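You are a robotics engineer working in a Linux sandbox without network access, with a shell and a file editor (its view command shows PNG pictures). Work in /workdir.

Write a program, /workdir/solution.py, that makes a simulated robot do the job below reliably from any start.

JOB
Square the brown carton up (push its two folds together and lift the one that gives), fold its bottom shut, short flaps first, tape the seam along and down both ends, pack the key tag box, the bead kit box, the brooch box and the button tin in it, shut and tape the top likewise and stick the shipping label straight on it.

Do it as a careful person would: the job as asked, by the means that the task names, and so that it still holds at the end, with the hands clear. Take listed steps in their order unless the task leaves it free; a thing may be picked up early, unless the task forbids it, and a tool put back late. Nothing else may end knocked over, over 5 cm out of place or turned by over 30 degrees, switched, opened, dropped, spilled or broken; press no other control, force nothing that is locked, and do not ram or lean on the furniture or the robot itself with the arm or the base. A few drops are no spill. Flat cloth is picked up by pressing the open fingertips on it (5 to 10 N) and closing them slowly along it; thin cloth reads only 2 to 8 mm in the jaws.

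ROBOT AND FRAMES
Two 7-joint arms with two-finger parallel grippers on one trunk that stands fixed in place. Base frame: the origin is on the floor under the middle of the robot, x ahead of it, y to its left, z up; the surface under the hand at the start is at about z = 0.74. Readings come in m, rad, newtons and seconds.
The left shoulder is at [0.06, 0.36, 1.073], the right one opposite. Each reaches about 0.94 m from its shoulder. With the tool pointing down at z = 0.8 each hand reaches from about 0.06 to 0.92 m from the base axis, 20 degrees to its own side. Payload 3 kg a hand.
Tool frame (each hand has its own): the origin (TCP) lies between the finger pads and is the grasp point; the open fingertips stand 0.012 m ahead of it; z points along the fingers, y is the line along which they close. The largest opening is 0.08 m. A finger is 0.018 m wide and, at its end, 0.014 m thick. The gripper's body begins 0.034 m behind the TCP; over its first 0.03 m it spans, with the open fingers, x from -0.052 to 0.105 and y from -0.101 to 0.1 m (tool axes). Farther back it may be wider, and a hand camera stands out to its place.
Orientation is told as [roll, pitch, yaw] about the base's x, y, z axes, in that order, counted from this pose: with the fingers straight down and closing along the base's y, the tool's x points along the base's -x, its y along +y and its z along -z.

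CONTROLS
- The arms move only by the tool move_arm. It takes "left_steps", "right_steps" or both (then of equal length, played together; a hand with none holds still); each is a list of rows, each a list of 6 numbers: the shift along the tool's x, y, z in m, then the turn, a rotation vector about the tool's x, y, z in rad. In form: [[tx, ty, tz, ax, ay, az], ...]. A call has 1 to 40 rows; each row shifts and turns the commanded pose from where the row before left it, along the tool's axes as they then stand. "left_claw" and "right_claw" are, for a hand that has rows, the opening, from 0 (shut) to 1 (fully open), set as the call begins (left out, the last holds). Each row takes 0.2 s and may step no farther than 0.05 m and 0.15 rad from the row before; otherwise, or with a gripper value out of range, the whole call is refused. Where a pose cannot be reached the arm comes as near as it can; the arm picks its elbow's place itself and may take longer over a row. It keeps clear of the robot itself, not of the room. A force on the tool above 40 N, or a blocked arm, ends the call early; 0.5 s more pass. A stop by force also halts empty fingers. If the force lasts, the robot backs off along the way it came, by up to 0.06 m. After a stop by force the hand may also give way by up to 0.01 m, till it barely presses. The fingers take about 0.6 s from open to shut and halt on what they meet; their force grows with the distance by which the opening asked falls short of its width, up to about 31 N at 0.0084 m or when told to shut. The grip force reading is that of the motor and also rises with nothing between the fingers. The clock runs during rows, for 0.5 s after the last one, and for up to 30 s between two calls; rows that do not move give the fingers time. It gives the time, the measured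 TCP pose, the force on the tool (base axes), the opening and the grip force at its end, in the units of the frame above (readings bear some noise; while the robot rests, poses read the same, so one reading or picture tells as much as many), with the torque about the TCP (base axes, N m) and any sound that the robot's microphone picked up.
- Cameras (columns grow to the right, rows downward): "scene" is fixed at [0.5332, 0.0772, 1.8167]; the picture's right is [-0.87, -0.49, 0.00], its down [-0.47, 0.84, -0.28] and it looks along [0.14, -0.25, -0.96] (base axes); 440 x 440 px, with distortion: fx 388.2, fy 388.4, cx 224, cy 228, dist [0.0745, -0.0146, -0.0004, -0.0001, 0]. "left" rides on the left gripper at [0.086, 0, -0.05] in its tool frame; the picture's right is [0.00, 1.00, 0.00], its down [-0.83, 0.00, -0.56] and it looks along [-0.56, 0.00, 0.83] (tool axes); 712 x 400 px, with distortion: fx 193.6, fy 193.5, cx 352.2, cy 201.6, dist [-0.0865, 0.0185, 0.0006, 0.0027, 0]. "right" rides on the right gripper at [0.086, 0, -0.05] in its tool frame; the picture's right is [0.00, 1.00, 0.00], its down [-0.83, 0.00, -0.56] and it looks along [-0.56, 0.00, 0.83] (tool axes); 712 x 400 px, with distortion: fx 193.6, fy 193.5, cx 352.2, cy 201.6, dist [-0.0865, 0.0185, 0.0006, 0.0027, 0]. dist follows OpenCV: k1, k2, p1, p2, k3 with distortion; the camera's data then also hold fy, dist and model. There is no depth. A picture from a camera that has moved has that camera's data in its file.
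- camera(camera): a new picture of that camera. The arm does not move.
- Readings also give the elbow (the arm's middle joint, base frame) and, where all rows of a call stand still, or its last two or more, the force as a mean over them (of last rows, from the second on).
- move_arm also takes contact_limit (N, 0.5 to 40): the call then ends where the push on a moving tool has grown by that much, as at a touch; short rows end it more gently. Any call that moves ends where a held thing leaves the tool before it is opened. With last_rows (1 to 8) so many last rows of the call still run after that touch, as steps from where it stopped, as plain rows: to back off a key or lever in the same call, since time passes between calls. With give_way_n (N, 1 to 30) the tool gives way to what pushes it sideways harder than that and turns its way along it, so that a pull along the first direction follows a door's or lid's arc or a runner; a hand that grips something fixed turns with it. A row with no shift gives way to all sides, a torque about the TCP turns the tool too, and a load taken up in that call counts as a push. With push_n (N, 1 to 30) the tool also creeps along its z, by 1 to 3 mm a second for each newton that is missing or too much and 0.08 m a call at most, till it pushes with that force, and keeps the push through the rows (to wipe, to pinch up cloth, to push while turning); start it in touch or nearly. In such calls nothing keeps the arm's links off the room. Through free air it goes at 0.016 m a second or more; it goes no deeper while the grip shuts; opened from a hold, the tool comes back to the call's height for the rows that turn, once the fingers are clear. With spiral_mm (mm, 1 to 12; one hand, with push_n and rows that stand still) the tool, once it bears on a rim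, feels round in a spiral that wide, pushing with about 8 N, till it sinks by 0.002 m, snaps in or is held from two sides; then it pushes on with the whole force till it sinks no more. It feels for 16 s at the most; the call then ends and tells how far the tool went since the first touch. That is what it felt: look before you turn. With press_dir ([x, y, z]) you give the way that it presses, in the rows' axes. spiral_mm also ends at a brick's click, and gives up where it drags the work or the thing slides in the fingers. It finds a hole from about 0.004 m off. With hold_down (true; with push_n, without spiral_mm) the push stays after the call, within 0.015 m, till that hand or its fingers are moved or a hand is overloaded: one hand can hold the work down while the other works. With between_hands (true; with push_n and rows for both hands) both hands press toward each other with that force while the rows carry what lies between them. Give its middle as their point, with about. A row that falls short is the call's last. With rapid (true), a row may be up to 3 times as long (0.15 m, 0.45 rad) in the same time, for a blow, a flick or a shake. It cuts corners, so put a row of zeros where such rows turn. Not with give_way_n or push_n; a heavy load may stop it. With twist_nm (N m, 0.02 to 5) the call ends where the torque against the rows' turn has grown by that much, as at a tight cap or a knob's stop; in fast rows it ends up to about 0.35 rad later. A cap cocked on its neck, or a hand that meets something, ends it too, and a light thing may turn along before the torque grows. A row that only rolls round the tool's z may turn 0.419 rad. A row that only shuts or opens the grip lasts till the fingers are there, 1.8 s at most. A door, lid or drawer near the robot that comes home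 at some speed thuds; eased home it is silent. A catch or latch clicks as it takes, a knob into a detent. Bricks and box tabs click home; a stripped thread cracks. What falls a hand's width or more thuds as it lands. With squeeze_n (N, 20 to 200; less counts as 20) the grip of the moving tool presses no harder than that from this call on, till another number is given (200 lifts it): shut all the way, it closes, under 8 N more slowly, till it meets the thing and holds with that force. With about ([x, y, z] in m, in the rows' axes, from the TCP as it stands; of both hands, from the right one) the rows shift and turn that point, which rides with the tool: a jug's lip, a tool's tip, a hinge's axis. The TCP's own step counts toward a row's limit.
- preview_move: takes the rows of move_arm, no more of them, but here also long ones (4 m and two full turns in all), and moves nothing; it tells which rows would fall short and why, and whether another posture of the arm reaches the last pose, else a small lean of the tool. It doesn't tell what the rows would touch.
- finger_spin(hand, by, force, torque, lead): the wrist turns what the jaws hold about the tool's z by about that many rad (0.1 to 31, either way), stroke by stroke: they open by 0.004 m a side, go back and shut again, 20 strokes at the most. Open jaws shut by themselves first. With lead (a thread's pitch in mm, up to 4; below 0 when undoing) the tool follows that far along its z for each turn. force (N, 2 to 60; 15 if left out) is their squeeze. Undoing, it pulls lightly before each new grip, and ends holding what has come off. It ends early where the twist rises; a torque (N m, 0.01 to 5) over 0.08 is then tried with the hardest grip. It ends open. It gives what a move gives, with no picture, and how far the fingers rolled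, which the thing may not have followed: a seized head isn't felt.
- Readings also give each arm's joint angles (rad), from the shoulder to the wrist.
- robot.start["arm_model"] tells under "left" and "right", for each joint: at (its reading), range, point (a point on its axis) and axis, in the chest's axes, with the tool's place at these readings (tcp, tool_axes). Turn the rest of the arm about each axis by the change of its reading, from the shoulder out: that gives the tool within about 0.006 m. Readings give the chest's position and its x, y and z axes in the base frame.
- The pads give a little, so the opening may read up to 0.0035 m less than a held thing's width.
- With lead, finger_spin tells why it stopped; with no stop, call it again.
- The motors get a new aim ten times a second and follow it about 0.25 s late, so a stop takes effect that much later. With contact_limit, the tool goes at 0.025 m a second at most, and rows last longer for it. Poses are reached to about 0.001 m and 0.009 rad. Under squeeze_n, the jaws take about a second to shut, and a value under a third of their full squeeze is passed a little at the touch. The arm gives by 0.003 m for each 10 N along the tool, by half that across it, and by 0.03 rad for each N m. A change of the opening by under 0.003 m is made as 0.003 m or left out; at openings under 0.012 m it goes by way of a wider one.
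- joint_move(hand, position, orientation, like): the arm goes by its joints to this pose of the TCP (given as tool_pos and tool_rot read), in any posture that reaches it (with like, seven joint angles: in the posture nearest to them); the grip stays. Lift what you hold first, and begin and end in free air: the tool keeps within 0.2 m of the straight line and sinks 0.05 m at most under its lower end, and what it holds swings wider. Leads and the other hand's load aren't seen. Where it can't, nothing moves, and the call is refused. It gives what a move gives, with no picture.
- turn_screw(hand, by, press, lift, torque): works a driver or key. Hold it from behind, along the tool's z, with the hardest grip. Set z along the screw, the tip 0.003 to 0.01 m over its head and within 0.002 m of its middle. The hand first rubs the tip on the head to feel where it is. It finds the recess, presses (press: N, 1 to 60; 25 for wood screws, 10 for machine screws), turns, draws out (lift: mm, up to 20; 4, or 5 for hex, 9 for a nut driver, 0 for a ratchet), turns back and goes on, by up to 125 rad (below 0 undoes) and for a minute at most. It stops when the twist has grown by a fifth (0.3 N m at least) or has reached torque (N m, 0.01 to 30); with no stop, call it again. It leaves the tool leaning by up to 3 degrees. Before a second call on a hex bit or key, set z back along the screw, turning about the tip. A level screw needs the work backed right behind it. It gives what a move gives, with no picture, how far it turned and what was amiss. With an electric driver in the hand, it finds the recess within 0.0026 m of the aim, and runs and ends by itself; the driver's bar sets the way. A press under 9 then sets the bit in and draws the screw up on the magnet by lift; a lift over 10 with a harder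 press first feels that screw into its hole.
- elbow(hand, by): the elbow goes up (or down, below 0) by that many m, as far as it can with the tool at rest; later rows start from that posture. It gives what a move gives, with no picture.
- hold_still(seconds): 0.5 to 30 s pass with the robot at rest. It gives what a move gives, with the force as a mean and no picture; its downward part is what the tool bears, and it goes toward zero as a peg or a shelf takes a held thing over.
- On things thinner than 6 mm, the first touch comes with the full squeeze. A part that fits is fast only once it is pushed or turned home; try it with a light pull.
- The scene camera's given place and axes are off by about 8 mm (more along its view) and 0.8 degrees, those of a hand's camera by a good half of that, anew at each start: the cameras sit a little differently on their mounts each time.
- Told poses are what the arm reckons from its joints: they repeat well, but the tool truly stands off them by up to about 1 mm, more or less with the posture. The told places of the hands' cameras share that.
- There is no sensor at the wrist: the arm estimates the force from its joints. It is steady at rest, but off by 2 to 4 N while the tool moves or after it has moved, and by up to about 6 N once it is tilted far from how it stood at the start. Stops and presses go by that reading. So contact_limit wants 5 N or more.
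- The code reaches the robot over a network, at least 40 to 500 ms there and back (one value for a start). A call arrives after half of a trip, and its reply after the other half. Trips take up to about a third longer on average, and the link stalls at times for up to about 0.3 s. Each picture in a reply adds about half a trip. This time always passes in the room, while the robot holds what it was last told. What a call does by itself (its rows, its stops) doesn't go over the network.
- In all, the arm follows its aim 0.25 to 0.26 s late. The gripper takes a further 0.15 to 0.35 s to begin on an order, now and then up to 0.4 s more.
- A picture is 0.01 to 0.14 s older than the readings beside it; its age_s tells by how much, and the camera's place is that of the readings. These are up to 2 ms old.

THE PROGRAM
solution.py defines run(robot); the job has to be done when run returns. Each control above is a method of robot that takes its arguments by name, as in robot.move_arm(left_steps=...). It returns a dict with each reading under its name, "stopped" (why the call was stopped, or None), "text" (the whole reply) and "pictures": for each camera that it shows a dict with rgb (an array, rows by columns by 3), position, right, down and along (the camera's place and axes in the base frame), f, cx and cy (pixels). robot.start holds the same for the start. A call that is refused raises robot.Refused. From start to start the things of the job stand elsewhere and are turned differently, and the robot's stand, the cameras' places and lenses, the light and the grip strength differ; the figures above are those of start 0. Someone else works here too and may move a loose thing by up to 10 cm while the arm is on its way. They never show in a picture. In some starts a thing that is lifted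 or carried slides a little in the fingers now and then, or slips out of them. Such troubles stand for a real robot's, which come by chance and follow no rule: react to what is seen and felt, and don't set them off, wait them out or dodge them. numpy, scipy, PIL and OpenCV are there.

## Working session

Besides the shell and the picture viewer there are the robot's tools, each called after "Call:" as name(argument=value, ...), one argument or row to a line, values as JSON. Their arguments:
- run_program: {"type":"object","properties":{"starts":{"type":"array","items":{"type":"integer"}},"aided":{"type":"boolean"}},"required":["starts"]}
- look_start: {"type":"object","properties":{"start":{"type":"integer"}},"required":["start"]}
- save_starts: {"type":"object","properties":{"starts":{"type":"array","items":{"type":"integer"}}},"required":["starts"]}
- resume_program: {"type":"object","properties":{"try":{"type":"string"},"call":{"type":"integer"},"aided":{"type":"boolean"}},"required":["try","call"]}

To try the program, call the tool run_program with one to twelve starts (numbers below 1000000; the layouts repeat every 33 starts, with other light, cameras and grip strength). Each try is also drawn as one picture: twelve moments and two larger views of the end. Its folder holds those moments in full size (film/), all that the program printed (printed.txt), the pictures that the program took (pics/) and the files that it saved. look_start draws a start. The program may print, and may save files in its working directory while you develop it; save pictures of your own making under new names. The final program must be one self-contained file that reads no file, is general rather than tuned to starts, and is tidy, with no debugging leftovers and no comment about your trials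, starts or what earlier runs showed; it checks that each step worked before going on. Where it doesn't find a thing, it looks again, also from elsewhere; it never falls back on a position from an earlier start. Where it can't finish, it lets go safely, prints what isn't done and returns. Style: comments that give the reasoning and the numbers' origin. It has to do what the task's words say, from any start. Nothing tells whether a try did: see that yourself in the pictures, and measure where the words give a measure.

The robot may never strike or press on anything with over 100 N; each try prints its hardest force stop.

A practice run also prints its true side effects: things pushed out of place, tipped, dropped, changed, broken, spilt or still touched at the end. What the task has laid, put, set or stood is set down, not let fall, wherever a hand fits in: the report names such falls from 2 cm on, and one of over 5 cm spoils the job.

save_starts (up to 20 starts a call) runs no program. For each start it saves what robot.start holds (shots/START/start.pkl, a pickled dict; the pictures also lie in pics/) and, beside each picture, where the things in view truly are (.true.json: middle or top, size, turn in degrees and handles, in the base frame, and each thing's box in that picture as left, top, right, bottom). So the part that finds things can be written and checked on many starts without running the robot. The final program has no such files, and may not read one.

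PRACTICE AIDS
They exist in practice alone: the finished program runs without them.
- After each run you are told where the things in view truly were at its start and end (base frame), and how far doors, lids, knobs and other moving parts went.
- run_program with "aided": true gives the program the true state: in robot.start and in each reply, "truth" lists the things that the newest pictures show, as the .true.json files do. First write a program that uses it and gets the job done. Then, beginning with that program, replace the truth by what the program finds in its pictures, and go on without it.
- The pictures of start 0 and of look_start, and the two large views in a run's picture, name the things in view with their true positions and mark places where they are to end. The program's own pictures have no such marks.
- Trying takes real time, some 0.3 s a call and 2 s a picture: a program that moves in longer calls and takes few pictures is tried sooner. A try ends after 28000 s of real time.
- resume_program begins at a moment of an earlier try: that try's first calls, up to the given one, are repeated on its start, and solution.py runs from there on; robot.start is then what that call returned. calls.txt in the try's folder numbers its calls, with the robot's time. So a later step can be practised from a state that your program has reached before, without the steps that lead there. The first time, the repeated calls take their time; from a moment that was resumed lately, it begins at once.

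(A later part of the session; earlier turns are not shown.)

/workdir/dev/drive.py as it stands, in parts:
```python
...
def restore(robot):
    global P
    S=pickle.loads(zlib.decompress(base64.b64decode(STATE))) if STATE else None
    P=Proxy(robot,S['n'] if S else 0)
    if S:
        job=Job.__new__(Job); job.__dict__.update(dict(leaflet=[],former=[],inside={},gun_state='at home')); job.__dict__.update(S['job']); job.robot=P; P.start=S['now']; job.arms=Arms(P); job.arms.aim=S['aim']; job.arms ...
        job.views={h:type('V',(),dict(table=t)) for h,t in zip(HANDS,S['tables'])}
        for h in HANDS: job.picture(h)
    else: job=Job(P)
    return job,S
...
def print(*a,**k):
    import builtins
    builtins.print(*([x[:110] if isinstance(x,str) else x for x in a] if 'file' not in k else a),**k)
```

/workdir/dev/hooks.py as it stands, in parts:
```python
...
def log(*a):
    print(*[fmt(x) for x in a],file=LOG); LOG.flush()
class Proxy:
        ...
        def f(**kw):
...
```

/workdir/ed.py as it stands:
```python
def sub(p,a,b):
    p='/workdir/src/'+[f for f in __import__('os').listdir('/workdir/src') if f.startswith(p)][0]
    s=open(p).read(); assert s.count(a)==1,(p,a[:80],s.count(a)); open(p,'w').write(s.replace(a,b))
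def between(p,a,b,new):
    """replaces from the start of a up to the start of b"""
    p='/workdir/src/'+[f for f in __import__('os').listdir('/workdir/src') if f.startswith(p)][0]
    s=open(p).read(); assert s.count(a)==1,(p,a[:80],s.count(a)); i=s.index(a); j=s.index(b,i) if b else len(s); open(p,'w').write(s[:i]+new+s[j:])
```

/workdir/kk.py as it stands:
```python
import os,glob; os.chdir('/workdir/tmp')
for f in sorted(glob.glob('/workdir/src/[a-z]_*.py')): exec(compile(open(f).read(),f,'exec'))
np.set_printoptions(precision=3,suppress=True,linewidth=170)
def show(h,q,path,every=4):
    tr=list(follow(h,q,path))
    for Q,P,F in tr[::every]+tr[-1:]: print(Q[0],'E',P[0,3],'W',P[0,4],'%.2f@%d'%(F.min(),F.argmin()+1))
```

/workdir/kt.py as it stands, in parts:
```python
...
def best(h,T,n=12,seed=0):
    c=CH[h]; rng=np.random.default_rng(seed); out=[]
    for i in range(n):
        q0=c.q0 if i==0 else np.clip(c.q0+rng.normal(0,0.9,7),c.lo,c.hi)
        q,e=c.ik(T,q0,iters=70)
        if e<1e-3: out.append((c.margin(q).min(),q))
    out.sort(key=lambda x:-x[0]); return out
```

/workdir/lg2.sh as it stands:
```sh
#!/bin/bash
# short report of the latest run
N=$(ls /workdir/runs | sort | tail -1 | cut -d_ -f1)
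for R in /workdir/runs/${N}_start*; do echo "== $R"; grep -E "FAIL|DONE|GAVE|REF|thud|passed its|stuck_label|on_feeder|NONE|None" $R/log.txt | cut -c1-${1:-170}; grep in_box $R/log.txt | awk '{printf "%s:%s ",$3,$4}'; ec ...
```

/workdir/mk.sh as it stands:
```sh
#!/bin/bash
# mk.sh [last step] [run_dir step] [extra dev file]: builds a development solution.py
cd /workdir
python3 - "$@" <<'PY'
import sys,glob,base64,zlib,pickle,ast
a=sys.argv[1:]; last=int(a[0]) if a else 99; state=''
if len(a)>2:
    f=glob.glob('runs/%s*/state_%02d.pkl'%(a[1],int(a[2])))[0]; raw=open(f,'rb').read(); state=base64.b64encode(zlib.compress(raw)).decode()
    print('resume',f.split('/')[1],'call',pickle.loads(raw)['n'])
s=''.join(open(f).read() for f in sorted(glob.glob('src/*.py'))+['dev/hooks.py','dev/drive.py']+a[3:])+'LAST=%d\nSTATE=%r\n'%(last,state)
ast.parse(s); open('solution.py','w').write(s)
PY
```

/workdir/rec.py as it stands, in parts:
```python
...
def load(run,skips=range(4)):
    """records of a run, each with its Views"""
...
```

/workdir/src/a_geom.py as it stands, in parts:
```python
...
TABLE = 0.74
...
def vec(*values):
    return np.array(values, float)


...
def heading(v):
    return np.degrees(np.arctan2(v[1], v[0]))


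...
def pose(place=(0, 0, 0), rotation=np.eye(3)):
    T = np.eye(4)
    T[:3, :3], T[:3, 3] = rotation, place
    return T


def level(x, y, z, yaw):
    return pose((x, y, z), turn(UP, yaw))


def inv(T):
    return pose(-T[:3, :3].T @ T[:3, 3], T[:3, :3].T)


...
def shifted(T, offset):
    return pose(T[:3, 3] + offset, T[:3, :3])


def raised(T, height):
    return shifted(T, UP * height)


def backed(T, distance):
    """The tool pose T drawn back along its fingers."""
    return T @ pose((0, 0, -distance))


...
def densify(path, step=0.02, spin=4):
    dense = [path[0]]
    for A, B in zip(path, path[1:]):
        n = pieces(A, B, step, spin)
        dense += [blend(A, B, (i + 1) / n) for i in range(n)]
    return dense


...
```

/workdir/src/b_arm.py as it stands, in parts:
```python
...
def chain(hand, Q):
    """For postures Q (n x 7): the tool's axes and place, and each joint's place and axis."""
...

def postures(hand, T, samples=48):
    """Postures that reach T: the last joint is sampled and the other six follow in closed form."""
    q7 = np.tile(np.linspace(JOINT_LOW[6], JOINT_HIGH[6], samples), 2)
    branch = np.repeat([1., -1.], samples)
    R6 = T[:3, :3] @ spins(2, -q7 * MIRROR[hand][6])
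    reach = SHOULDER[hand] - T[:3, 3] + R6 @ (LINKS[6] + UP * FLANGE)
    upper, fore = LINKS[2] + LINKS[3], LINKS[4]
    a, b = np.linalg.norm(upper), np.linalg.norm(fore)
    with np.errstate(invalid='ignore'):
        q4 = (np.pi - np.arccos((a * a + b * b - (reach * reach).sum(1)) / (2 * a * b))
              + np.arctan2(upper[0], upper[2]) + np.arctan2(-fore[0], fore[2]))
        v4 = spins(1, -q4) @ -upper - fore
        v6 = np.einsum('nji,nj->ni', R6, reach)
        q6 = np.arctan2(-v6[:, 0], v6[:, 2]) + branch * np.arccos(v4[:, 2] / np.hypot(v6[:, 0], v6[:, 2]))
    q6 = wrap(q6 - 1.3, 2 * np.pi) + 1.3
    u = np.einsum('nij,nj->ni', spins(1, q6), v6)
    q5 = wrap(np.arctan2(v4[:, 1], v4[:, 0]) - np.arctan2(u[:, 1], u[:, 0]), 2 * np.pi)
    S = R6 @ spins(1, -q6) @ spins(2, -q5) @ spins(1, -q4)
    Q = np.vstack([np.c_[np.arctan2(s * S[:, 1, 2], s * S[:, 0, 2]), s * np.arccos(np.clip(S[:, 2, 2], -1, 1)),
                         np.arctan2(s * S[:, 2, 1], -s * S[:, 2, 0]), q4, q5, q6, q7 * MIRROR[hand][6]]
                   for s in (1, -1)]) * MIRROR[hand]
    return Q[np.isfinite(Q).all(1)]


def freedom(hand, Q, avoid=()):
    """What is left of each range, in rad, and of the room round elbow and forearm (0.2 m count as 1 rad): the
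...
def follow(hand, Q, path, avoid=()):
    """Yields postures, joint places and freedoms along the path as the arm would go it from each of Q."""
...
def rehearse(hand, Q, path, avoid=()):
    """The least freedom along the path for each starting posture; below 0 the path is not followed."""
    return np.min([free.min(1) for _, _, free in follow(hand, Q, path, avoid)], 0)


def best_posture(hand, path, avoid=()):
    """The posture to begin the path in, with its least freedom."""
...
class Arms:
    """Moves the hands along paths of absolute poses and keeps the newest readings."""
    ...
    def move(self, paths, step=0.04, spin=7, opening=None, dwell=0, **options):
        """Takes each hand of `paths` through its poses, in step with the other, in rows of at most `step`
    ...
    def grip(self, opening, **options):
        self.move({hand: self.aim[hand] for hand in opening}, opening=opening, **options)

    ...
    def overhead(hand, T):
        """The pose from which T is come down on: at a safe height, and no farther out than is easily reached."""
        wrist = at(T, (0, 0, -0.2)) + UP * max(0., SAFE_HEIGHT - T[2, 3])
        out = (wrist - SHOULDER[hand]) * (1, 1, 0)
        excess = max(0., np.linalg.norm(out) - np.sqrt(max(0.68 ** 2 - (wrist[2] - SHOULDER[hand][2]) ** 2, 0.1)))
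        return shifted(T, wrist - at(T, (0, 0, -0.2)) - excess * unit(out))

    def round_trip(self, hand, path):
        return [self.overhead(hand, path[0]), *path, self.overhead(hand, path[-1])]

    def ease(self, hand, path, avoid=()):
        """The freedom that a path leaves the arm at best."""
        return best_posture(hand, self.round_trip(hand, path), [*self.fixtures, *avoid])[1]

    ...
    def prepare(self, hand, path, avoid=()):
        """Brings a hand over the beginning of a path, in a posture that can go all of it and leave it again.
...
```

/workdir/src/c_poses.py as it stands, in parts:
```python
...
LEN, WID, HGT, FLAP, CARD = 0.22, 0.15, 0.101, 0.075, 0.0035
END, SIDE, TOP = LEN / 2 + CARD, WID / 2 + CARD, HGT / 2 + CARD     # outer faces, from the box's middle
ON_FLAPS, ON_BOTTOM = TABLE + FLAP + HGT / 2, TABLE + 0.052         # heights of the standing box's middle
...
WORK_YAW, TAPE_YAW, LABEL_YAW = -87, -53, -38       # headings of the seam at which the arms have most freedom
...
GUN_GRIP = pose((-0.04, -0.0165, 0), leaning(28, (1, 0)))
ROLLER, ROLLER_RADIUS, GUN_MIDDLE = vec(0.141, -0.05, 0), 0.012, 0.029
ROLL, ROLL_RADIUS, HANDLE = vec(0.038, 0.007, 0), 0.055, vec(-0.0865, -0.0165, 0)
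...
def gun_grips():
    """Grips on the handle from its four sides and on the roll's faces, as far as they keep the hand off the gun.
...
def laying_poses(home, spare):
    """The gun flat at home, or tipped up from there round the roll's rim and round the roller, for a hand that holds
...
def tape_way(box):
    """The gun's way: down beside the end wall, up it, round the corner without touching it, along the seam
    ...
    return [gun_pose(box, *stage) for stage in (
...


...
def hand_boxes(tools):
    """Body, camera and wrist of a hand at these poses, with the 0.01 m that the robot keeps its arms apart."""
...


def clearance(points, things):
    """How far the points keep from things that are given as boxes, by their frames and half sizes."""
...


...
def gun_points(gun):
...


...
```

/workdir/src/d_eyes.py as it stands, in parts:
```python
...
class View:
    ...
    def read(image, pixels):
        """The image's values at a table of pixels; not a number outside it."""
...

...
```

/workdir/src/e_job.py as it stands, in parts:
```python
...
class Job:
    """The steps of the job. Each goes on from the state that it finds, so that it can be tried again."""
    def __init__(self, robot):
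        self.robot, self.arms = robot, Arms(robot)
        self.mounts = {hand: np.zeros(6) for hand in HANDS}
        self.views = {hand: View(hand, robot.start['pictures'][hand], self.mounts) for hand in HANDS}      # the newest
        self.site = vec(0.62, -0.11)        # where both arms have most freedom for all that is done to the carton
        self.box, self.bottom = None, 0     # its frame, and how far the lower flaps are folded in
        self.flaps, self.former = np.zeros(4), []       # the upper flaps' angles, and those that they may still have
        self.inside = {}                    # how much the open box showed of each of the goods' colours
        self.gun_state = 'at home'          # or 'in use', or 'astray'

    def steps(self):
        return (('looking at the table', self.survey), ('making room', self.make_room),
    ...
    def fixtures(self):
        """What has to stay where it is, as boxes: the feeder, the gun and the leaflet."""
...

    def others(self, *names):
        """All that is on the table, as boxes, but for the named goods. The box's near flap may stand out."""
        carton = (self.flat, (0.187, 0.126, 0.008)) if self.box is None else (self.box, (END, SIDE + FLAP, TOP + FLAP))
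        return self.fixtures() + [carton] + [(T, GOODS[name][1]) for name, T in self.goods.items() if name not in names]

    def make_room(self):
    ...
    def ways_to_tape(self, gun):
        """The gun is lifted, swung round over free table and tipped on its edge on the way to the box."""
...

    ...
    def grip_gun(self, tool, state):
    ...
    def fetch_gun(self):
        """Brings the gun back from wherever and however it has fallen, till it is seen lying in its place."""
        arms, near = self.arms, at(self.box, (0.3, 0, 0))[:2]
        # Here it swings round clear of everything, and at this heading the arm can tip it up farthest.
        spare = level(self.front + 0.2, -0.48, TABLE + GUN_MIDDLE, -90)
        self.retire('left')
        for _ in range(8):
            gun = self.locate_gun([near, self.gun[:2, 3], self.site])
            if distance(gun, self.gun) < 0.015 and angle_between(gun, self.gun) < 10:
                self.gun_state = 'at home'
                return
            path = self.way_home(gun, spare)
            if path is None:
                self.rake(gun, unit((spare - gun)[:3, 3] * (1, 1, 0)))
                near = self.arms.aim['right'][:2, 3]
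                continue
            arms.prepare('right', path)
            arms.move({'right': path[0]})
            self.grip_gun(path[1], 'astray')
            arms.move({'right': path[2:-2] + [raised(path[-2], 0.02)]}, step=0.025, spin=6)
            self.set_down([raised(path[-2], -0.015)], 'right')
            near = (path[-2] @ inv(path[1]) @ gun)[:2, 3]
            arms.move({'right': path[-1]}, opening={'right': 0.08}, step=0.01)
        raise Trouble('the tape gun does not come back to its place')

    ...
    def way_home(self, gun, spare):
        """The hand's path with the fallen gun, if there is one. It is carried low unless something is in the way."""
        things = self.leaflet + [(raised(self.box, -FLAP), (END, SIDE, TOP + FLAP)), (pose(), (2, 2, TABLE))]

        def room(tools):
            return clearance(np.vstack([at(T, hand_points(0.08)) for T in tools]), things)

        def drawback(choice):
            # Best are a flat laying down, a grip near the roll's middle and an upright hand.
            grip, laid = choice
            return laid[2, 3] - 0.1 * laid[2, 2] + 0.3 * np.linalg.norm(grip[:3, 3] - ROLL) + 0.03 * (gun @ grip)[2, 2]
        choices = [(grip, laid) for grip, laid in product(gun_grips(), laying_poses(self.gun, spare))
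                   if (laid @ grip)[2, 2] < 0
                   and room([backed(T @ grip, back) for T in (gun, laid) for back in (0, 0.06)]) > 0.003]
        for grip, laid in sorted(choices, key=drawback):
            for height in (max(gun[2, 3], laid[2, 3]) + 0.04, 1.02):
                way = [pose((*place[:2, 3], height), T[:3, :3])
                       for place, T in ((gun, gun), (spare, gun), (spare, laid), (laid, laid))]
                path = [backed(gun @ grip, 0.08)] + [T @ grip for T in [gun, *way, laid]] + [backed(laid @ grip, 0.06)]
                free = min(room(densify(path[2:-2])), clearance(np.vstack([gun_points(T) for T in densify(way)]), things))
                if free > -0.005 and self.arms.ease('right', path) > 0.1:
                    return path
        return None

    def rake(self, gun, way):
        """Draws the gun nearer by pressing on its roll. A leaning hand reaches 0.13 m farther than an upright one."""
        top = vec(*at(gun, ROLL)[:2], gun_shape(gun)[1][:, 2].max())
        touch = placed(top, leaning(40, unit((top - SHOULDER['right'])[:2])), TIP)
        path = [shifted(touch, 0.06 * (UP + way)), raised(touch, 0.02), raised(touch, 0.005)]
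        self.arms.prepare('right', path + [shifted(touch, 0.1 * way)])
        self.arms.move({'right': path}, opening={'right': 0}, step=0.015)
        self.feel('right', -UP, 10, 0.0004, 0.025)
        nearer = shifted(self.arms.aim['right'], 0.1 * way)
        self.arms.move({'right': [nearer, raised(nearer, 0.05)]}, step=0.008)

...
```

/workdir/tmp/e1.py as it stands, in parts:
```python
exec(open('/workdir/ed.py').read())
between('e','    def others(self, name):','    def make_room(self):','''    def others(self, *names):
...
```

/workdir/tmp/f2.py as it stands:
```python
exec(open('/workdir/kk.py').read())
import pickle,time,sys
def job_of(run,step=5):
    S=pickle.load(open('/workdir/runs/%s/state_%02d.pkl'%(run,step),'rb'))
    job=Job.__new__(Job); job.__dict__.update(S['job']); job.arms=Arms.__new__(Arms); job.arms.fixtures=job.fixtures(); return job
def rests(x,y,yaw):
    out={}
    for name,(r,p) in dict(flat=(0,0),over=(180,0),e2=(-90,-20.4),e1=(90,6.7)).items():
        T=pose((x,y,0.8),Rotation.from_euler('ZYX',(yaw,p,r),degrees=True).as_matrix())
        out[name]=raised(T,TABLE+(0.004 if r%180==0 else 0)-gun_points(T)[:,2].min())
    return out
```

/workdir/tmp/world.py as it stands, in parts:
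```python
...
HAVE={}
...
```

```bash
cd /workdir; python3 - <<'E'
exec(open('/workdir/ed.py').read())
sub('e',"""        self.gun_state = 'at home'          # or 'in use', or 'astray'
""","""        self.gun_state = 'at home'          # or 'in use', or 'astray'
        self.missed = []                    # grips on the fallen gun that have not worked
""")
sub('e',"""            arms.prepare('right', path)
            arms.move({'right': path[0]})
            self.grip_gun(path[1], 'astray')
""","""            self.missed.append(inv(gun) @ path[1])
            arms.prepare('right', path, [self.bulk()])
            arms.move({'right': path[0]})
            self.grip_gun(path[1], 'astray')
            self.missed = []
""")
sub('e',"""            return laid[2, 3] - 0.1 * laid[2, 2] + 0.3 * np.linalg.norm(grip[:3, 3] - ROLL) + 0.03 * (gun @ grip)[2, 2]
        choices = [(grip, laid) for grip, laid in product(gun_grips(), laying_poses(self.gun, spare))
                   if (laid @ grip)[2, 2] < 0
""","""            return (laid[2, 3] - 0.1 * laid[2, 2] + 0.3 * np.linalg.norm(grip[:3, 3] - ROLL) + 0.03 * (gun @ grip)[2, 2]
                    + sum(np.allclose(grip, missed) for missed in self.missed))

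        def descent(grip):
            return hand_boxes(densify([Arms.overhead('right', backed(gun @ grip, 0.08)), backed(gun @ grip, 0.08)]))
        grips = [grip for grip in gun_grips() if clearance(gun_points(gun), descent(grip)) > 0]
        choices = [(grip, laid) for grip, laid in product(grips, laying_poses(self.gun, spare))
                   if (laid @ grip)[2, 2] < 0
""")
sub('e',"self.arms.ease('right', path) > 0.1:\n                    return path","self.arms.ease('right', path, [self.bulk()]) > 0.1:\n                    return path")
sub('e',"self.arms.prepare('right', path + [shifted(touch, 0.1 * way)])","self.arms.prepare('right', path + [shifted(touch, 0.1 * way)], [self.bulk()])")
sub('e','''    def others(self, *names):''','''    def bulk(self):
        """The standing box with its flaps, as a box."""
        return self.box, (END, SIDE, TOP + FLAP)

    def others(self, *names):''')
E
sed -i "s/dict(leaflet=\[\],former=\[\],inside={},gun_state='at home')/dict(leaflet=[],former=[],inside={},gun_state='at home',missed=[])/" dev/drive.py tmp/world.py
cat > tmp/p4.py <<'E'
import os; os.environ['OMP_NUM_THREADS']=os.environ['OPENBLAS_NUM_THREADS']='1'
exec(open('/workdir/tmp/world.py').read().split('class World')[0])
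def setup(l):
    S=pickle.load(open('/workdir/runs/%s/state_01.pkl'%HAVE[l],'rb'))
    job=Job.__new__(Job); job.__dict__.update(dict(leaflet=[],missed=[])); job.__dict__.update(S['job']); job.arms=Arms.__new__(Arms); job.arms.fixtures=job.fixtures()
    class Stop(Exception): pass
    def stop(*a): raise Stop
    job.flat_way=stop
    try: job.make_room()
    except Stop: pass
    return job
def one(l):
    job=setup(l); out='%2d site %s gun %s'%(l,np.round(job.site,2),np.round(np.r_[job.gun[:2,3],heading(job.gun[:3,0])],2))
    for z in (ON_FLAPS,ON_BOTTOM):
        job.box=level(*job.site,z,TAPE_YAW); tool=job.gun@GUN_GRIP; best=(-9,)
        for k,way in enumerate(job.ways_to_tape(job.gun)):
            trip=job.arms.round_trip('right',[raised(tool,0.17),tool]+way+[tool]); q,f=best_posture('right',trip,job.arms.fixtures)
            if f>best[0]:
                F=np.array([x[2][0] for x in follow('right',q,trip,job.arms.fixtures)]); i,j=np.unravel_index(F.argmin(),F.shape); best=(f,k,F.min(),j+1,100*i//len(F))
        out+='  f%.2f way%d (%.2f@%d at %d%%)'%best
    return out
if __name__=='__main__':
    from multiprocessing import Pool
    for r in Pool(2).imap(one,sorted(HAVE)): print(r,flush=True)
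E
time python3 tmp/p4.py
```

```text
 0 site [ 0.62 -0.11] gun [ 0.76 -0.57 -2.88]  f0.32 way0 (0.32@6 at 52%)  f0.16 way0 (0.16@6 at 52%)
 1 site [ 0.6 -0.1] gun [ 0.68 -0.46  4.84]  f0.28 way0 (0.28@6 at 52%)  f0.12 way0 (0.12@6 at 52%)
 2 site [ 0.62 -0.11] gun [ 0.75 -0.53  9.99]  f0.32 way0 (0.32@6 at 52%)  f0.17 way0 (0.17@6 at 52%)
 3 site [ 0.57 -0.09] gun [ 0.67 -0.44 18.16]  f0.24 way4 (0.24@7 at 0%)  f0.24 way4 (0.24@7 at 99%)
 4 site [ 0.54 -0.1 ] gun [ 0.6  -0.57 10.83]  f0.10 way1 (0.10@2 at 8%)  f0.02 way4 (0.02@6 at 53%)
 5 site [ 0.61 -0.06] gun [ 0.71 -0.38 11.24]  f0.26 way0 (0.26@6 at 52%)  f0.09 way0 (0.09@6 at 52%)
 6 site [ 0.59 -0.11] gun [ 0.7  -0.54 -1.89]  f0.28 way0 (0.28@6 at 52%)  f0.12 way0 (0.12@6 at 52%)
 7 site [ 0.52 -0.12] gun [ 0.69 -0.38 27.82]  f0.24 way4 (0.24@7 at 0%)  f0.24 way4 (0.24@7 at 0%)
 8 site [ 0.54 -0.11] gun [ 0.7  -0.51 -2.2 ]  f0.23 way0 (0.23@6 at 52%)  f0.05 way0 (0.05@6 at 52%)
 9 site [ 0.57 -0.09] gun [ 0.64 -0.47 16.94]  f0.03 way0 (0.03@7 at 3%)  f0.03 way0 (0.03@7 at 3%)
10 site [ 0.61 -0.1 ] gun [ 0.68 -0.6  15.7 ]  f0.30 way0 (0.30@6 at 52%)  f0.36 way4 (0.36@7 at 99%)
11 site [ 0.5  -0.11] gun [ 0.65 -0.38  0.79]  f0.20 way1 (0.20@6 at 52%)  f0.15 way1 (0.15@8 at 52%)
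12 site [ 0.62 -0.11] gun [ 0.78 -0.42 -1.64]  f0.47 way1 (0.47@14 at 91%)  f0.47 way0 (0.47@14 at 8%)
13 site [ 0.55 -0.11] gun [ 0.64 -0.56 11.14]  f0.24 way4 (0.24@7 at 0%)  f0.24 way3 (0.24@7 at 0%)
14 site [ 0.55 -0.12] gun [ 0.66 -0.59 22.45]  f0.37 way3 (0.37@7 at 0%)  f0.37 way3 (0.37@7 at 0%)
15 site [ 0.62 -0.11] gun [ 0.72 -0.59 -3.22]  f0.32 way0 (0.32@6 at 52%)  f0.17 way0 (0.17@6 at 52%)
16 site [ 0.59 -0.11] gun [ 0.68 -0.54  6.82]  f0.28 way0 (0.28@6 at 52%)  f0.12 way1 (0.12@6 at 52%)
17 site [ 0.53 -0.2 ] gun [ 0.67 -0.54  8.56]  f0.32 way0 (0.32@4 at 52%)  f0.19 way0 (0.19@6 at 52%)
18 site [ 0.55 -0.09] gun [ 0.64 -0.46 11.26]  f0.20 way1 (0.20@2 at 42%)  f0.03 way1 (0.03@6 at 52%)
19 site [ 0.6  -0.11] gun [ 0.72 -0.61 24.14]  f0.37 way3 (0.37@7 at 0%)  f0.37 way3 (0.37@7 at 0%)
20 site [ 0.55 -0.11] gun [ 0.64 -0.51 11.1 ]  f0.24 way1 (0.24@6 at 52%)  f0.19 way4 (0.19@17 at 60%)
21 site [ 0.62 -0.11] gun [ 0.84 -0.47 11.93]  f0.32 way0 (0.32@6 at 52%)  f0.16 way0 (0.16@6 at 52%)
22 site [ 0.58 -0.11] gun [ 0.66 -0.61 15.45]  f0.37 way4 (0.37@7 at 0%)  f0.37 way3 (0.37@7 at 0%)
23 site [ 0.54 -0.15] gun [ 0.67 -0.45  8.19]  f0.09 way0 (0.29@6 at 52%)  f0.09 way0 (0.11@6 at 52%)
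24 site [ 0.62 -0.11] gun [ 0.69 -0.48 24.73]  f0.36 way4 (0.36@7 at 99%)  f0.36 way4 (0.36@7 at 99%)
25 site [ 0.62 -0.11] gun [ 0.74 -0.6  10.5 ]  f0.32 way0 (0.32@6 at 52%)  f0.17 way1 (0.17@6 at 52%)
26 site [ 0.62 -0.11] gun [ 0.75 -0.63 -4.98]  f0.32 way0 (0.32@6 at 52%)  f0.17 way0 (0.17@6 at 52%)
27 site [ 0.52 -0.08] gun [ 0.63 -0.42 33.37]  f0.18 way4 (0.18@6 at 52%)  f0.29 way4 (0.29@8 at 99%)
28 site [ 0.62 -0.11] gun [ 0.81 -0.62 30.89]  f0.36 way3 (0.36@7 at 16%)  f0.37 way4 (0.37@2 at 90%)
29 site [ 0.56 -0.11] gun [ 0.77 -0.49 26.53]  f0.24 way3 (0.24@7 at 0%)  f0.24 way3 (0.24@7 at 0%)
30 site [ 0.59 -0.11] gun [ 0.72 -0.54  6.19]  f0.28 way1 (0.28@6 at 52%)  f0.12 way1 (0.12@6 at 52%)
31 site [ 0.56 -0.11] gun [ 0.73 -0.58 28.51]  f0.37 way3 (0.37@7 at 0%)  f0.37 way3 (0.37@7 at 0%)
real	0m36.790s
user	1m11.690s
sys	0m0.080s
```

```bash
cd /workdir; sed -i 's/def postures(hand, T, samples=48)/def postures(hand, T, samples=96)/' src/b_arm.py; time python3 tmp/p4.py | awk '{print $1,$10,$11,$12,$13,$14,$15,$16,$17,$18,$19,$20}' | egrep '^(4|5|8|9|11|18|20|23|27) '; sed -i 's/def postures(hand, T, samples=96)/def postures(hand, T, samples=48)/' src/b_arm.py;  ./mk.sh 99 118_start11 9
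```

```text
4 -0.57 10.83] f0.22 way1 (0.22@6 at 52%) f0.03 way1 (0.03@6 at
5 11.24] f0.26 way0 (0.26@6 at 52%) f0.10 way0 (0.10@6 at 52%)
8 -2.2 ] f0.23 way0 (0.23@6 at 52%) f0.05 way0 (0.05@6 at
9 16.94] f-0.08 way0 (-0.08@7 at 3%) f0.28 way4 (0.28@17 at 59%)
11 0.79] f0.06 way1 (0.18@7 at 91%) f0.03 way1 (0.17@7 at 91%)
18 11.26] f0.22 way1 (0.22@6 at 52%) f0.03 way1 (0.03@6 at 52%)
20 11.1 ] f0.24 way1 (0.24@6 at 52%) f0.24 way4 (0.24@7 at
23 8.19] f0.29 way1 (0.29@6 at 52%) f0.11 way1 (0.11@6 at 52%)
27 33.37] f0.18 way0 (0.18@6 at 52%) f0.11 way4 (0.11@7 at 99%)
resume 118_start11 call 618
real	0m31.251s
user	1m1.139s
sys	0m0.090s
```

Call:
resume_program(
  try="118_start11",
  call=618,
  aided=true,
)

```text
start 11: the program ran to its end; ended at 2235 s after 365 calls; force stops 0; side effects: none; picture: runs/120_start11/film.png
truly, at the start (base frame, m): brown carton middle [0.632, -0.051, 0.742], turned -92.0 degrees; key tag box middle [0.444, 0.015, 0.754], turned 122.0 degrees; brown carton inside top [0.588, -0.05, 0.818], turned -92.0 degrees; bead kit box middle [0.55, 0.157, 0.757], turned -25.0 degrees; brooch box middle [0.577, 0.27, 0.756], turned -11.0 degrees; button tin middle [0.428, 0.228, 0.754], turned -70.0 degrees; shipping label middle [0.7, 0.172, 0.815], turned -106.0 degrees; brown carton back bottom flap middle [0.539, -0.198, 0.751], turned to 0.0 degrees (shut 90.0, open 0.0); brown carton back wall middle [0.627, -0.201, 0.751], turned to 178.0 degrees (shut 90.0, open 0.0); brown carton front bottom flap middle [0.544, -0.048, 0.742], turned to 0.0 degrees (shut 90.0, open 0.0); brown carton left bottom flap middle [0.549, -0.013, 0.748], turned to 0.0 degrees (shut 90.0, open 0.0); brown carton left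 wall middle [0.634, -0.016, 0.748], turned to 2.0 degrees (shut 90.0, open 0.0); brown carton back top flap middle [0.716, -0.204, 0.751], turned to 0.0 degrees (shut 90.0, open 0.0); brown carton front top flap middle [0.721, -0.054, 0.742], turned to 0.0 degrees (shut 90.0, open 0.0); brown carton left top flap middle [0.719, -0.019, 0.748], turned to 0.0 degrees (shut 90.0, open 0.0); label feeder middle [0.725, 0.165, 0.777], turned -106.0 degrees
truly, at the end (base frame, m): brown carton middle [0.627, -0.076, 0.793], turned -38.0 degrees; shipping label middle [0.556, -0.161, 0.845], turned -128.0 degrees
truly, parts that move: brown carton back bottom flap turns from 90 (shut) to 0 (open) degrees: 0 at the start, -1 to 90.3 on the way, 90 at the end; brown carton back wall turns from 90 (shut) to 0 (open) degrees: 178 at the start, 45 to 178 on the way, 90.5 at the end; brown carton front bottom flap turns from 90 (shut) to 0 (open) degrees: 0 at the start, 0 to 90.3 on the way, 90 at the end; brown carton left bottom flap turns from 90 (shut) to 0 (open) degrees: 0 at the start, 0 to 146.7 on the way, 89.7 at the end; brown carton left wall turns from 90 (shut) to 0 (open) degrees: 2 at the start, 2 to 135 on the way, 89.5 at the end; brown carton back top flap turns from 90 (shut) to 0 (open) degrees: 0 at the start, -0.8 to 90.4 on the way, 90.2 at the end; brown carton front top flap turns from 90 (shut) to 0 (open) degrees: 0 at the start, -126.7 to 90.4 on the way, 90.2 at the end; brown carton left top flap turns from 90 (shut) to 0 (open) degrees: 0 at the start, -0.7 to 144 on the way, 89.9 at the end
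Trouble in taping the top: the right arm finds no way
Trouble in taping the top: the tape gun is not in the hand
Trouble in taping the top: what was held has left the hand
```

```bash
cd /workdir; sed -n '20,100p' runs/120_start11/log.txt | sed 's/ F\[[^]]*\]//g' | cut -c1-200; ./lg2.sh
```

```text
#638 t1472  L [0.444 -0.035 1.101] w0.0799 q[2.22 -1.17 -1.29 2.42 -1.66 0.84 -2.31] 
#639 t1474  L [0.444 -0.036 0.931] w0.0799 q[2.34 -1.26 -1.7 2.44 -2.18 0.72 -2.06] 
#640 t1476  L [0.444 -0.035 0.86] w0.0792 q[2.4 -1.34 -1.86 2.39 -2.4 0.7 -1.98] 
#641 t1478  R [0.611 -0.394 1.1] w0.0797 q[-1.72 1 1.88 2.29 -1.26 1.02 -2.44] 
#642 t1482 joint_move R [0.611 -0.395 1.1] w0.0797 q[-0.47 -0.22 0.41 2.39 0.25 0.48 -3.4] 
#643 t1484  R [0.611 -0.394 0.939] w0.0797 q[-0.42 0.13 0.35 2.52 -0 0.02 -3.23] 
  SEE#644 gun at [0.652 -0.378 5.877] e -1.0 0.7 0.9 s0.78
#645 t1486  R [0.586 -0.402 0.822] w0.0797 q[-0.36 0.44 0.22 2.54 -0.13 -0.3 -3.29] 
#646 t1488  R [0.614 -0.399 0.77] w0.0797 q[-0.27 0.63 0.15 2.39 -0.11 -0.34 -3.3] 
#647 t1489  R [0.614 -0.399 0.769] w0.0221 q[-0.27 0.63 0.15 2.39 -0.12 -0.34 -3.29] 
#648 t1491  R [0.614 -0.399 0.8] w0.0221 q[-0.29 0.54 0.16 2.43 -0.14 -0.3 -3.27] 
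#649 t1500  R [0.691 -0.388 1.054] w0.0221 q[-1.22 0.55 1.07 1.93 0.81 0.99 -1.2] 
#650 t1501  R [0.696 -0.379 1.05] w0.0221 q[-1.29 0.56 1.15 2.05 1.15 0.82 -1.14] 
  INHAND#651 before [1.4 0.4 -1.7] tilt 90 told 89.7
#652 t1504  R [0.679 -0.357 0.868] w0.0221 q[-1.12 0.93 0.97 2.05 1.15 0.64 -1.48] 
#653 t1506  R [0.679 -0.357 0.868] w0.0221 q[-1.12 0.93 0.97 2.05 1.15 0.64 -1.48] 
#654 t1507  R [0.678 -0.352 0.868] w0.0221 q[-1.12 0.93 0.98 2.06 1.16 0.64 -1.49] 
#655 t1508  R [0.675 -0.35 0.868] w0.0221 q[-1.12 0.92 0.98 2.07 1.16 0.63 -1.5] 
#656 t1510  R [0.673 -0.347 0.868] w0.0221 q[-1.13 0.92 0.99 2.08 1.17 0.62 -1.51] 
#657 t1511  R [0.671 -0.346 0.868] w0.0221 q[-1.13 0.92 0.99 2.09 1.18 0.62 -1.52] >> heard: rip
#658 t1514  R [0.671 -0.346 0.914] w0.0221 q[-1.18 0.82 1.06 2.13 1.2 0.64 -1.46] >> heard: snap, rip, rip
#659 t1518  R [0.597 -0.243 1.038] w0.0221 q[-1.6 0.39 1.84 2.4 1.97 0.22 -2.33] 
#660 t1519  R [0.596 -0.242 1.038] w0.0221 q[-1.61 0.38 1.85 2.4 1.98 0.22 -2.34] 
#661 t1521  R [0.596 -0.242 1.036] w0.0221 q[-1.6 0.37 1.84 2.4 1.99 0.24 -2.35] 
#662 t1522  R [0.596 -0.243 1.032] w0.0221 q[-1.59 0.36 1.82 2.4 2 0.25 -2.35] 
#663 t1524  R [0.597 -0.243 1.03] w0.0221 q[-1.59 0.35 1.81 2.4 2 0.26 -2.36] 
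#664 t1525  R [0.596 -0.243 1.03] w0.0221 q[-1.58 0.36 1.81 2.4 2 0.27 -2.35] >> heard: rip
#665 t1529  R [0.527 -0.15 1.03] w0.0221 q[-1.76 0.3 2.18 2.48 2.55 0.24 -2.7] >> heard: rip, rip
#666 t1532  R [0.572 -0.21 1.126] w0.0221 q[-1.44 0.86 1.98 2.25 2.13 -0.29 -2.51] >> heard: snap
  INHAND#667 after [0.8 0.9 -1.2] tilt 90 told 90.0
#668 t1534  R [0.648 -0.316 1.079] w0.0221 q[-1.25 1.23 1.59 1.73 2.85 -0.57 -3.39] 
#669 t1535  R [0.647 -0.316 1.089] w0.0221 q[-1.25 1.21 1.6 1.74 2.85 -0.57 -3.36] 
  REFUSED joint_move it found no way there; nothing moved
FAILED taping the top Hindered('the right arm finds no way') swing:327 < prepare:376 < put_gun:1647 < tape:1583 < watched:2042
  TRUTH#671  btf=90 bw=90 ftf=90 lbf=90 ltf=90 lw=90 rtf=90 rw=90 carton [0.438, -0.153, 0.792] yaw 126.0 tilt 90 gun [0.639, -0.303, 1.048] yaw 126.0 tilt 90
#672 t1537  R [0.645 -0.316 1.1] w0.0221 q[-1.27 1.2 1.62 1.74 2.85 -0.56 -3.35] 
#673 t1538  L [0.444 -0.035 0.859] w0.0794 q[2.4 -1.35 -1.86 2.39 -2.4 0.71 -1.99] 
#674 t1541  L [0.432 -0.018 0.936] w0.0799 q[2.27 -1.22 -1.68 2.5 -2.17 0.7 -2.05] 
#675 t1550  R [0.646 -0.315 0.997] w0.0221 q[-1.27 1.46 1.61 1.84 2.48 -0.51 -3.21] 
#676 t1553  R [0.646 -0.315 0.967] w0.0218 q[-1.27 1.53 1.58 1.84 2.43 -0.51 -3.22] >> heard: rip | stopped in row 14 (right hand): the force on the tool changed by as much as was asked; the commanded
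#677 t1554  R [0.646 -0.315 0.966] w0.0362 q[-1.27 1.52 1.57 1.85 2.42 -0.5 -3.22] 
#678 t1556  R [0.646 -0.315 0.966] w0.0506 q[-1.27 1.52 1.58 1.84 2.42 -0.5 -3.22] 
#679 t1558  R [0.629 -0.337 1.036] w0.0504 q[-1.34 1.42 1.67 1.87 2.52 -0.57 -3.18] 
#680 t1565  L [0.394 0.04 1.107] w0.0799 q[2 -1.02 -1.04 2.47 -1.01 1.12 0.51] 
#681 t1567  R [0.628 -0.335 1.09] w0.0504 q[-1.34 1.22 1.63 1.8 2.85 -0.57 -3.38] >> heard: snap
#682 t1572 joint_move R [0.493 -0.292 1.106] w0.0504 q[-1.84 0.9 2.08 2.39 -0.48 1.16 -0.98] 
#683 t1574  L [0.393 0.041 1.107] w0.0799 q[1.99 -1.02 -1.04 2.47 -1.01 1.12 0.51] R [0.493 -0.292 1.107] w0.0799 q[-1.84 0.9 2.08 2.39 -0.48 1.16 -0.98] 
  SEE#685 box at [0.497 -0.107 -53.913] skew -1 flaps [86 89 92 91] e -0.5 -1.9 -1.1 s0.63 true z0.792 [90 90 90 90] walls [90 90 90]
#686 t1576  L [0.393 0.041 1.107] w0.0799 q[1.99 -1.02 -1.04 2.47 -1.01 1.12 0.51] 
#687 t1581 joint_move L [0.315 0.32 1.16] w0.0799 q[-0.48 -1.21 0.26 2.74 0.58 1.52 -1.35] 
#688 t1582  L [0.315 0.32 1.16] w0.0799 q[-0.48 -1.21 0.26 2.74 0.58 1.52 -1.35] 
#689 t1583  R [0.493 -0.292 1.107] w0.0799 q[-1.84 0.9 2.08 2.39 -0.48 1.16 -0.98] 
#690 t1587 joint_move R [0.477 -0.278 1.104] w0.0799 q[-1.73 1.01 2.23 2.52 -1.09 1.34 1.35] 
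#691 t1588  R [0.477 -0.278 1.104] w0.0799 q[-1.73 1.01 2.23 2.52 -1.09 1.34 1.35] 
#693 t1589  R [0.477 -0.278 1.104] w0.0799 q[-1.73 1.01 2.23 2.52 -1.09 1.34 1.35] 
#694 t1596 joint_move R [0.502 -0.469 1.104] w0.0799 q[1.05 -1.15 -1.11 2.42 -0.89 1.2 -0.21] 
#695 t1597  R [0.502 -0.469 1.104] w0.0799 q[1.05 -1.15 -1.11 2.42 -0.89 1.2 -0.21] 
#697 t1600  R [0.65 -0.549 1.104] w0.0799 q[1.71 -1.19 -1.41 1.56 -0.84 1.65 -1.34] 
#698 t1601  R [0.674 -0.56 1.104] w0.0799 q[1.8 -1.18 -1.46 1.43 -0.85 1.67 -1.38] 
  SEE#699 fallen [0.588 -0.461 0.766] ypr [166 -4 176] s0.60 true ([0.588, -0.46, 0.767], 166.0, 176)
#700 t1610  R [0.391 -0.389 1.104] w0.0799 q[0.65 -1.12 -0.58 2.81 -0.8 1.18 0.9] 
#701 t1611  R [0.391 -0.389 1.104] w0.0799 q[0.65 -1.12 -0.58 2.81 -0.8 1.18 0.89] 
#703 t1612  R [0.391 -0.389 1.104] w0.0799 q[0.65 -1.12 -0.58 2.81 -0.8 1.18 0.89] 
#704 t1616 joint_move R [0.416 -0.581 1.104] w0.0799 q[0.64 -1.15 -1.06 2.47 -0.73 1.23 -0.59] 
#705 t1616  R [0.416 -0.581 1.104] w0.0799 q[0.64 -1.14 -1.06 2.47 -0.73 1.23 -0.59] 
#707 t1620  R [0.584 -0.666 1.104] w0.0799 q[1.5 -1.09 -1.48 1.54 -0.73 1.68 -1.6] 
#708 t1621  R [0.588 -0.671 1.104] w0.0799 q[1.52 -1.09 -1.5 1.51 -0.74 1.68 -1.6] 
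  SEE#709 fallen [0.586 -0.46 0.766] ypr [166 -3 177] s0.63 true ([0.588, -0.46, 0.767], 166.0, 176)
  PLAN grip [-0.07 -0.017 0] z [0.47 0 0.88] laid ypr [-91 15 -85]
#710 t1627  R [0.583 -0.666 1.104] w0.0799 q[1.49 -1.08 -1.48 1.55 -0.73 1.68 -1.59] 
#711 t1632 joint_move R [0.593 -0.482 1.1] w0.0799 q[-0.69 0.4 0.55 1.48 -0.1 1.86 0.12] 
#712 t1634  R [0.69 -0.506 0.83] w0.0799 q[-0.5 1.02 0.42 1.13 -0.28 1.59 0.14] 
#713 t1635  R [0.679 -0.503 0.813] w0.0799 q[-0.52 1.01 0.42 1.22 -0.28 1.53 0.15] 
#714 t1637  R [0.65 -0.494 0.763] w0.0799 q[-0.54 0.99 0.41 1.4 -0.28 1.37 0.16] 
#715 t1639  R [0.65 -0.494 0.762] w0.0221 q[-0.55 0.98 0.41 1.41 -0.28 1.35 0.16] 
#716 t1640  R [0.65 -0.493 0.791] w0.0221 q[-0.55 0.93 0.41 1.42 -0.26 1.4 0.16] 
#717 t1647  R [0.657 -0.429 0.868] w0.0221 q[-0.2 0.51 0.22 2.36 -2.63 1.32 1.61] 
#718 t1650  R [0.657 -0.43 0.848] w0.0221 q[-0.19 0.57 0.21 2.34 -2.64 1.37 1.62] >> stopped in row 11 (right hand): the force on the tool changed by as much as was asked; the commanded pose now lies 
#719 t1651  R [0.658 -0.43 0.848] w0.0360 q[-0.19 0.57 0.21 2.34 -2.64 1.37 1.63] 
#720 t1653  R [0.604 -0.401 0.85] w0.0799 q[-0.15 0.5 0.25 2.5 -2.58 1.47 1.67] 
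#721 t1656  R [0.603 -0.403 1.099] w0.0799 q[-0.19 -0.22 0.23 2.56 -2.41 0.85 1.4] 
== /workdir/runs/120_start11
  REFUSED joint_move it found no way there; nothing moved
FAILED taping the top Hindered('the right arm finds no way') swing:327 < prepare:376 < put_gun:1647 < tape:1583 < watched:2042
FAILED taping the top Trouble('the tape gun is not in the hand') grip_gun:1616 < fetch_gun:1672 < tape:1568 < watched:2042
FAILED taping the top Slipped('what was held has left the hand') arrive:305 < move:290 < fetch_gun:1674 < tape:1568 < watched:2042
  CHECK#957 on_feeder False 0.47
  CHECK#980 find_stuck_label off [-0.004 -0.003] 0.6 s0.78
DONE t2235

0.05 0.00 0.27 1.00 1.00 1.00 
[1.4 0.4 -1.7] tilt 90 [0.8 0.9 -1.2] tilt 90 [1.2 0.5 -1.3] tilt 90 [1.2 0.3 -0.9] tilt 90 
620 933 
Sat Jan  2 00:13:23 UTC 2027
```

```bash
cd /workdir; cat > tmp/p5.py <<'E'
exec(open('/workdir/kk.py').read())
import re,sys
last={}
def fk(h,q):
    R,p,_,_=chain(h,q[None]); return pose(p[0],R[0])
for l in open('/workdir/runs/120_start11/log.txt'):
    if not l.startswith('#'): continue
    for H,q in re.findall(r' ([LR]) \[[^\]]*\] F\[[^\]]*\] w\S+ q\[([^\]]*)\]',l):
        h={'L':'left','R':'right'}[H]; q=np.array(q.split(),float)
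        if h in last and 'joint_move' not in l and np.abs(q-last[h]).max()>0.15:
            tr=list(follow(h,last[h],[fk(h,last[h]),fk(h,q),fk(h,q)])); P=tr[-1][0][0]; F=np.min([f[0,:7] for _,_,f in tr],0)
            if np.abs(P-q).max()>0.08: print(l.split()[0],H,'from',last[h],'to',q,'err',np.round(q-P,2),'free %.2f@%d'%(F.min(),F.argmin()+1))
        last[h]=q
E
python3 tmp/p5.py | sed 's/  */ /g' | cut -c1-200 | head -40
```

```text
#649 R from [-0.29 0.54 0.16 2.43 -0.14 -0.3 -3.27] to [-1.22 0.55 1.07 1.93 0.81 0.99 -1.2 ] err [-0.58 0.22 0.7 0.03 -0.32 -0.23 0.14] free 0.28@6
#668 R from [-1.44 0.86 1.98 2.25 2.13 -0.29 -2.51] to [-1.25 1.23 1.59 1.73 2.85 -0.57 -3.39] err [-0.03 -0.3 -0.28 -0.09 0.67 0.15 -0.53] free -0.14@6
#675 R from [-1.27 1.2 1.62 1.74 2.85 -0.56 -3.35] to [-1.27 1.46 1.61 1.84 2.48 -0.51 -3.21] err [-0.01 0.09 0.1 0.04 -0.29 -0.03 0.25] free 0.01@5
#680 L from [ 2.27 -1.22 -1.68 2.5 -2.17 0.7 -2.05] to [ 2. -1.02 -1.04 2.47 -1.01 1.12 0.51] err [-0.24 0.39 0.02 0.03 0.27 -0.37 -0.14] free 0.32@2
#681 R from [-1.34 1.42 1.67 1.87 2.52 -0.57 -3.18] to [-1.34 1.22 1.63 1.8 2.85 -0.57 -3.38] err [-0.01 -0.12 -0.11 -0.03 0.29 0.04 -0.25] free -0.03@6
#717 R from [-0.55 0.93 0.41 1.42 -0.26 1.4 0.16] to [-0.2 0.51 0.22 2.36 -2.63 1.32 1.61] err [-0.24 0.01 0.22 0.01 -0.05 0.05 -0.08] free 0.28@5
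#741 R from [-0.29 0.53 -0.09 1.72 0.39 1.09 0.76] to [ 0.03 -0.38 0. 2.4 0.39 1.13 -1.68] err [ 0.14 0. -0.12 0. -0.05 -0.02 0.04] free 0.64@4
#800 R from [-0.33 0.45 0.2 2.08 -0.49 0.57 1.56] to [-0.83 1.03 0.8 1.56 0.13 1.16 -0.36] err [ 0.12 -0.14 -0.18 -0. 0.23 0. -0.14] free 0.52@7
#899 R from [-0.2 0.53 0.11 2.45 -0.06 -0.32 -3.23] to [-0.92 0.39 0.69 1.93 1.1 1.11 -1.27] err [-0.34 0.06 0.39 0.01 -0.12 -0.11 0.04] free 0.26@6
#919 R from [-0.59 -0.42 0.73 2.48 1.8 0.78 -1.55] to [-0.53 -0.08 0.43 2.36 -0.16 0.38 -2.81] err [ 0.36 0.02 -0.36 -0. -0.09 0. 0.07] free 0.56@4
#929 R from [-0.37 0.18 0.29 2.52 -0.04 -0.03 -3.21] to [-0.44 -0.22 0.37 2.39 0.24 0.48 -3.4 ] err [ 0.08 0.01 -0.08 0. -0.04 -0. 0.03] free 0.22@7
```

```bash
cd /workdir; cat > tmp/p2.py <<'E'
exec(open('/workdir/tmp/f2.py').read())
job=job_of('118_start11',9); job.box=level(0.499,-0.109,ON_BOTTOM,-53.8)
gun=level(0.652,-0.378,TABLE+GUN_MIDDLE,5.877); tool=gun@GUN_GRIP
q=vec(-0.29,0.54,0.16,2.43,-0.14,-0.3,-3.27)
work=tape_way(job.box)
for mid in ((0.7,-0.45),(0.62,-0.5),(0.75,-0.4),(0.7,-0.55)):
  line=''
  for by in (-110,-90,-70,-50,-35,-20,0,30):
    way=[raised(gun, 0.27), level(*mid, 1.08, heading(gun[:3, 0]) + by),raised(work[0], max(0, 1.05 - (work[0] @ GUN_GRIP)[2, 3]))]
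    P=[T@GUN_GRIP for T in way+work+way[:1:-1]]
    F=np.array([x[2][0] for x in follow('right',q,[raised(tool,0.03)]+P)]); i,j=np.unravel_index(F.argmin(),F.shape)
    line+=' %d: %.2f@%d/%d%%'%(by,F.min(),j+1,100*i//len(F))
  print(mid,line)
P=[T@GUN_GRIP for T in way[2:]+work+way[:1:-1]]
print(best_posture('right',P))
Q=postures('right',P[0]); Q=Q[freedom('right',Q).min(1)>0]; L=rehearse('right',Q,P)
for q,l in zip(Q,L): print(q,'%.2f'%l)
E
python3 tmp/p2.py
```

```text
(0.7, -0.45)  -110: -2.66@13/77% -90: -2.32@13/89% -70: -9.62@13/90% -50: -0.90@13/9% -35: -0.90@13/9% -20: -2.02@7/82% 0: -3.25@7/61% 30: -3.42@7/61%
(0.62, -0.5)  -110: -0.90@13/8% -90: -2.89@13/76% -70: -2.70@13/89% -50: -2.33@13/88% -35: -0.90@13/9% -20: -4.72@7/82% 0: -4.70@7/82% 30: -4.66@7/75%
(0.75, -0.4)  -110: -2.27@13/89% -90: -3.57@13/89% -70: -0.90@13/9% -50: -0.90@13/9% -35: -0.90@13/9% -20: -2.13@7/82% 0: -12.08@13/89% 30: -2.82@7/61%
(0.7, -0.55)  -110: -3.62@13/89% -90: -1.74@13/89% -70: -0.90@13/9% -50: -0.90@13/9% -35: -0.90@13/9% -20: -2.36@7/82% 0: -2.87@7/63% 30: -3.25@7/62%
(array([-0.911,  0.347,  0.687,  2.031,  1.377,  1.051, -1.212]), np.float64(0.3083936615408242))
[-0.911  0.347  0.687  2.031  1.377  1.051 -1.212] 0.31
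[-1.367  0.673  1.265  2.062  1.03   0.734 -1.09 ] -1.39
[-1.44   0.855  1.387  2.089  0.802  0.601 -0.968] -0.20
[-1.471  0.985  1.444  2.11   0.604  0.523 -0.846] -0.11
[-1.488  1.089  1.476  2.126  0.419  0.476 -0.725] -0.06
[-1.499  1.179  1.495  2.137  0.241  0.448 -0.603] -0.04
[-1.506  1.263  1.507  2.142  0.065  0.436 -0.481] -0.03
[-1.511  1.345  1.517  2.141 -0.11   0.438 -0.359] -0.03
[-1.514  1.43   1.528  2.135 -0.286  0.454 -0.237] -0.05
[-1.515  1.523  1.544  2.122 -0.466  0.486 -0.116] -0.08
[-1.513  1.634  1.57   2.105 -0.653  0.54   0.006] -1.68
[ 0.593  0.465 -1.004  2.031  1.765  1.53  -1.212] 0.00
[ 0.857  0.909 -1.428  2.062  2.112  1.914 -1.09 ] -0.68
[ 0.888  1.163 -1.543  2.089  2.339  2.093 -0.968] -0.80
[ 0.892  1.351 -1.606  2.11   2.537  2.202 -0.846] -0.79
[ 0.887  1.505 -1.649  2.126  2.722  2.271 -0.725] -0.72
[ 2.231 -0.347 -2.455  2.031  1.377  1.051 -1.212] 0.26
[ 1.775 -0.673 -1.876  2.062  1.03   0.734 -1.09 ] -1.39
[ 1.702 -0.855 -1.754  2.089  0.802  0.601 -0.968] -0.20
[ 1.671 -0.985 -1.697  2.11   0.604  0.523 -0.846] -0.11
[ 1.654 -1.089 -1.666  2.126  0.419  0.476 -0.725] -0.06
[ 1.643 -1.179 -1.647  2.137  0.241  0.448 -0.603] -0.04
[ 1.635 -1.263 -1.635  2.142  0.065  0.436 -0.481] -0.03
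[ 1.63  -1.345 -1.625  2.141 -0.11   0.438 -0.359] -0.03
[ 1.628 -1.43  -1.614  2.135 -0.286  0.454 -0.237] -0.05
[ 1.627 -1.523 -1.598  2.122 -0.466  0.486 -0.116] -0.08
[ 1.629 -1.634 -1.572  2.105 -0.653  0.54   0.006] -1.68
[-2.549 -0.465  2.138  2.031  1.765  1.53  -1.212] 0.00
[-2.284 -0.909  1.714  2.062  2.112  1.914 -1.09 ] -0.68
[-2.253 -1.163  1.599  2.089  2.339  2.093 -0.968] -0.80
[-2.249 -1.351  1.535  2.11   2.537  2.202 -0.846] -0.79
[-2.255 -1.505  1.493  2.126  2.722  2.271 -0.725] -0.72
```

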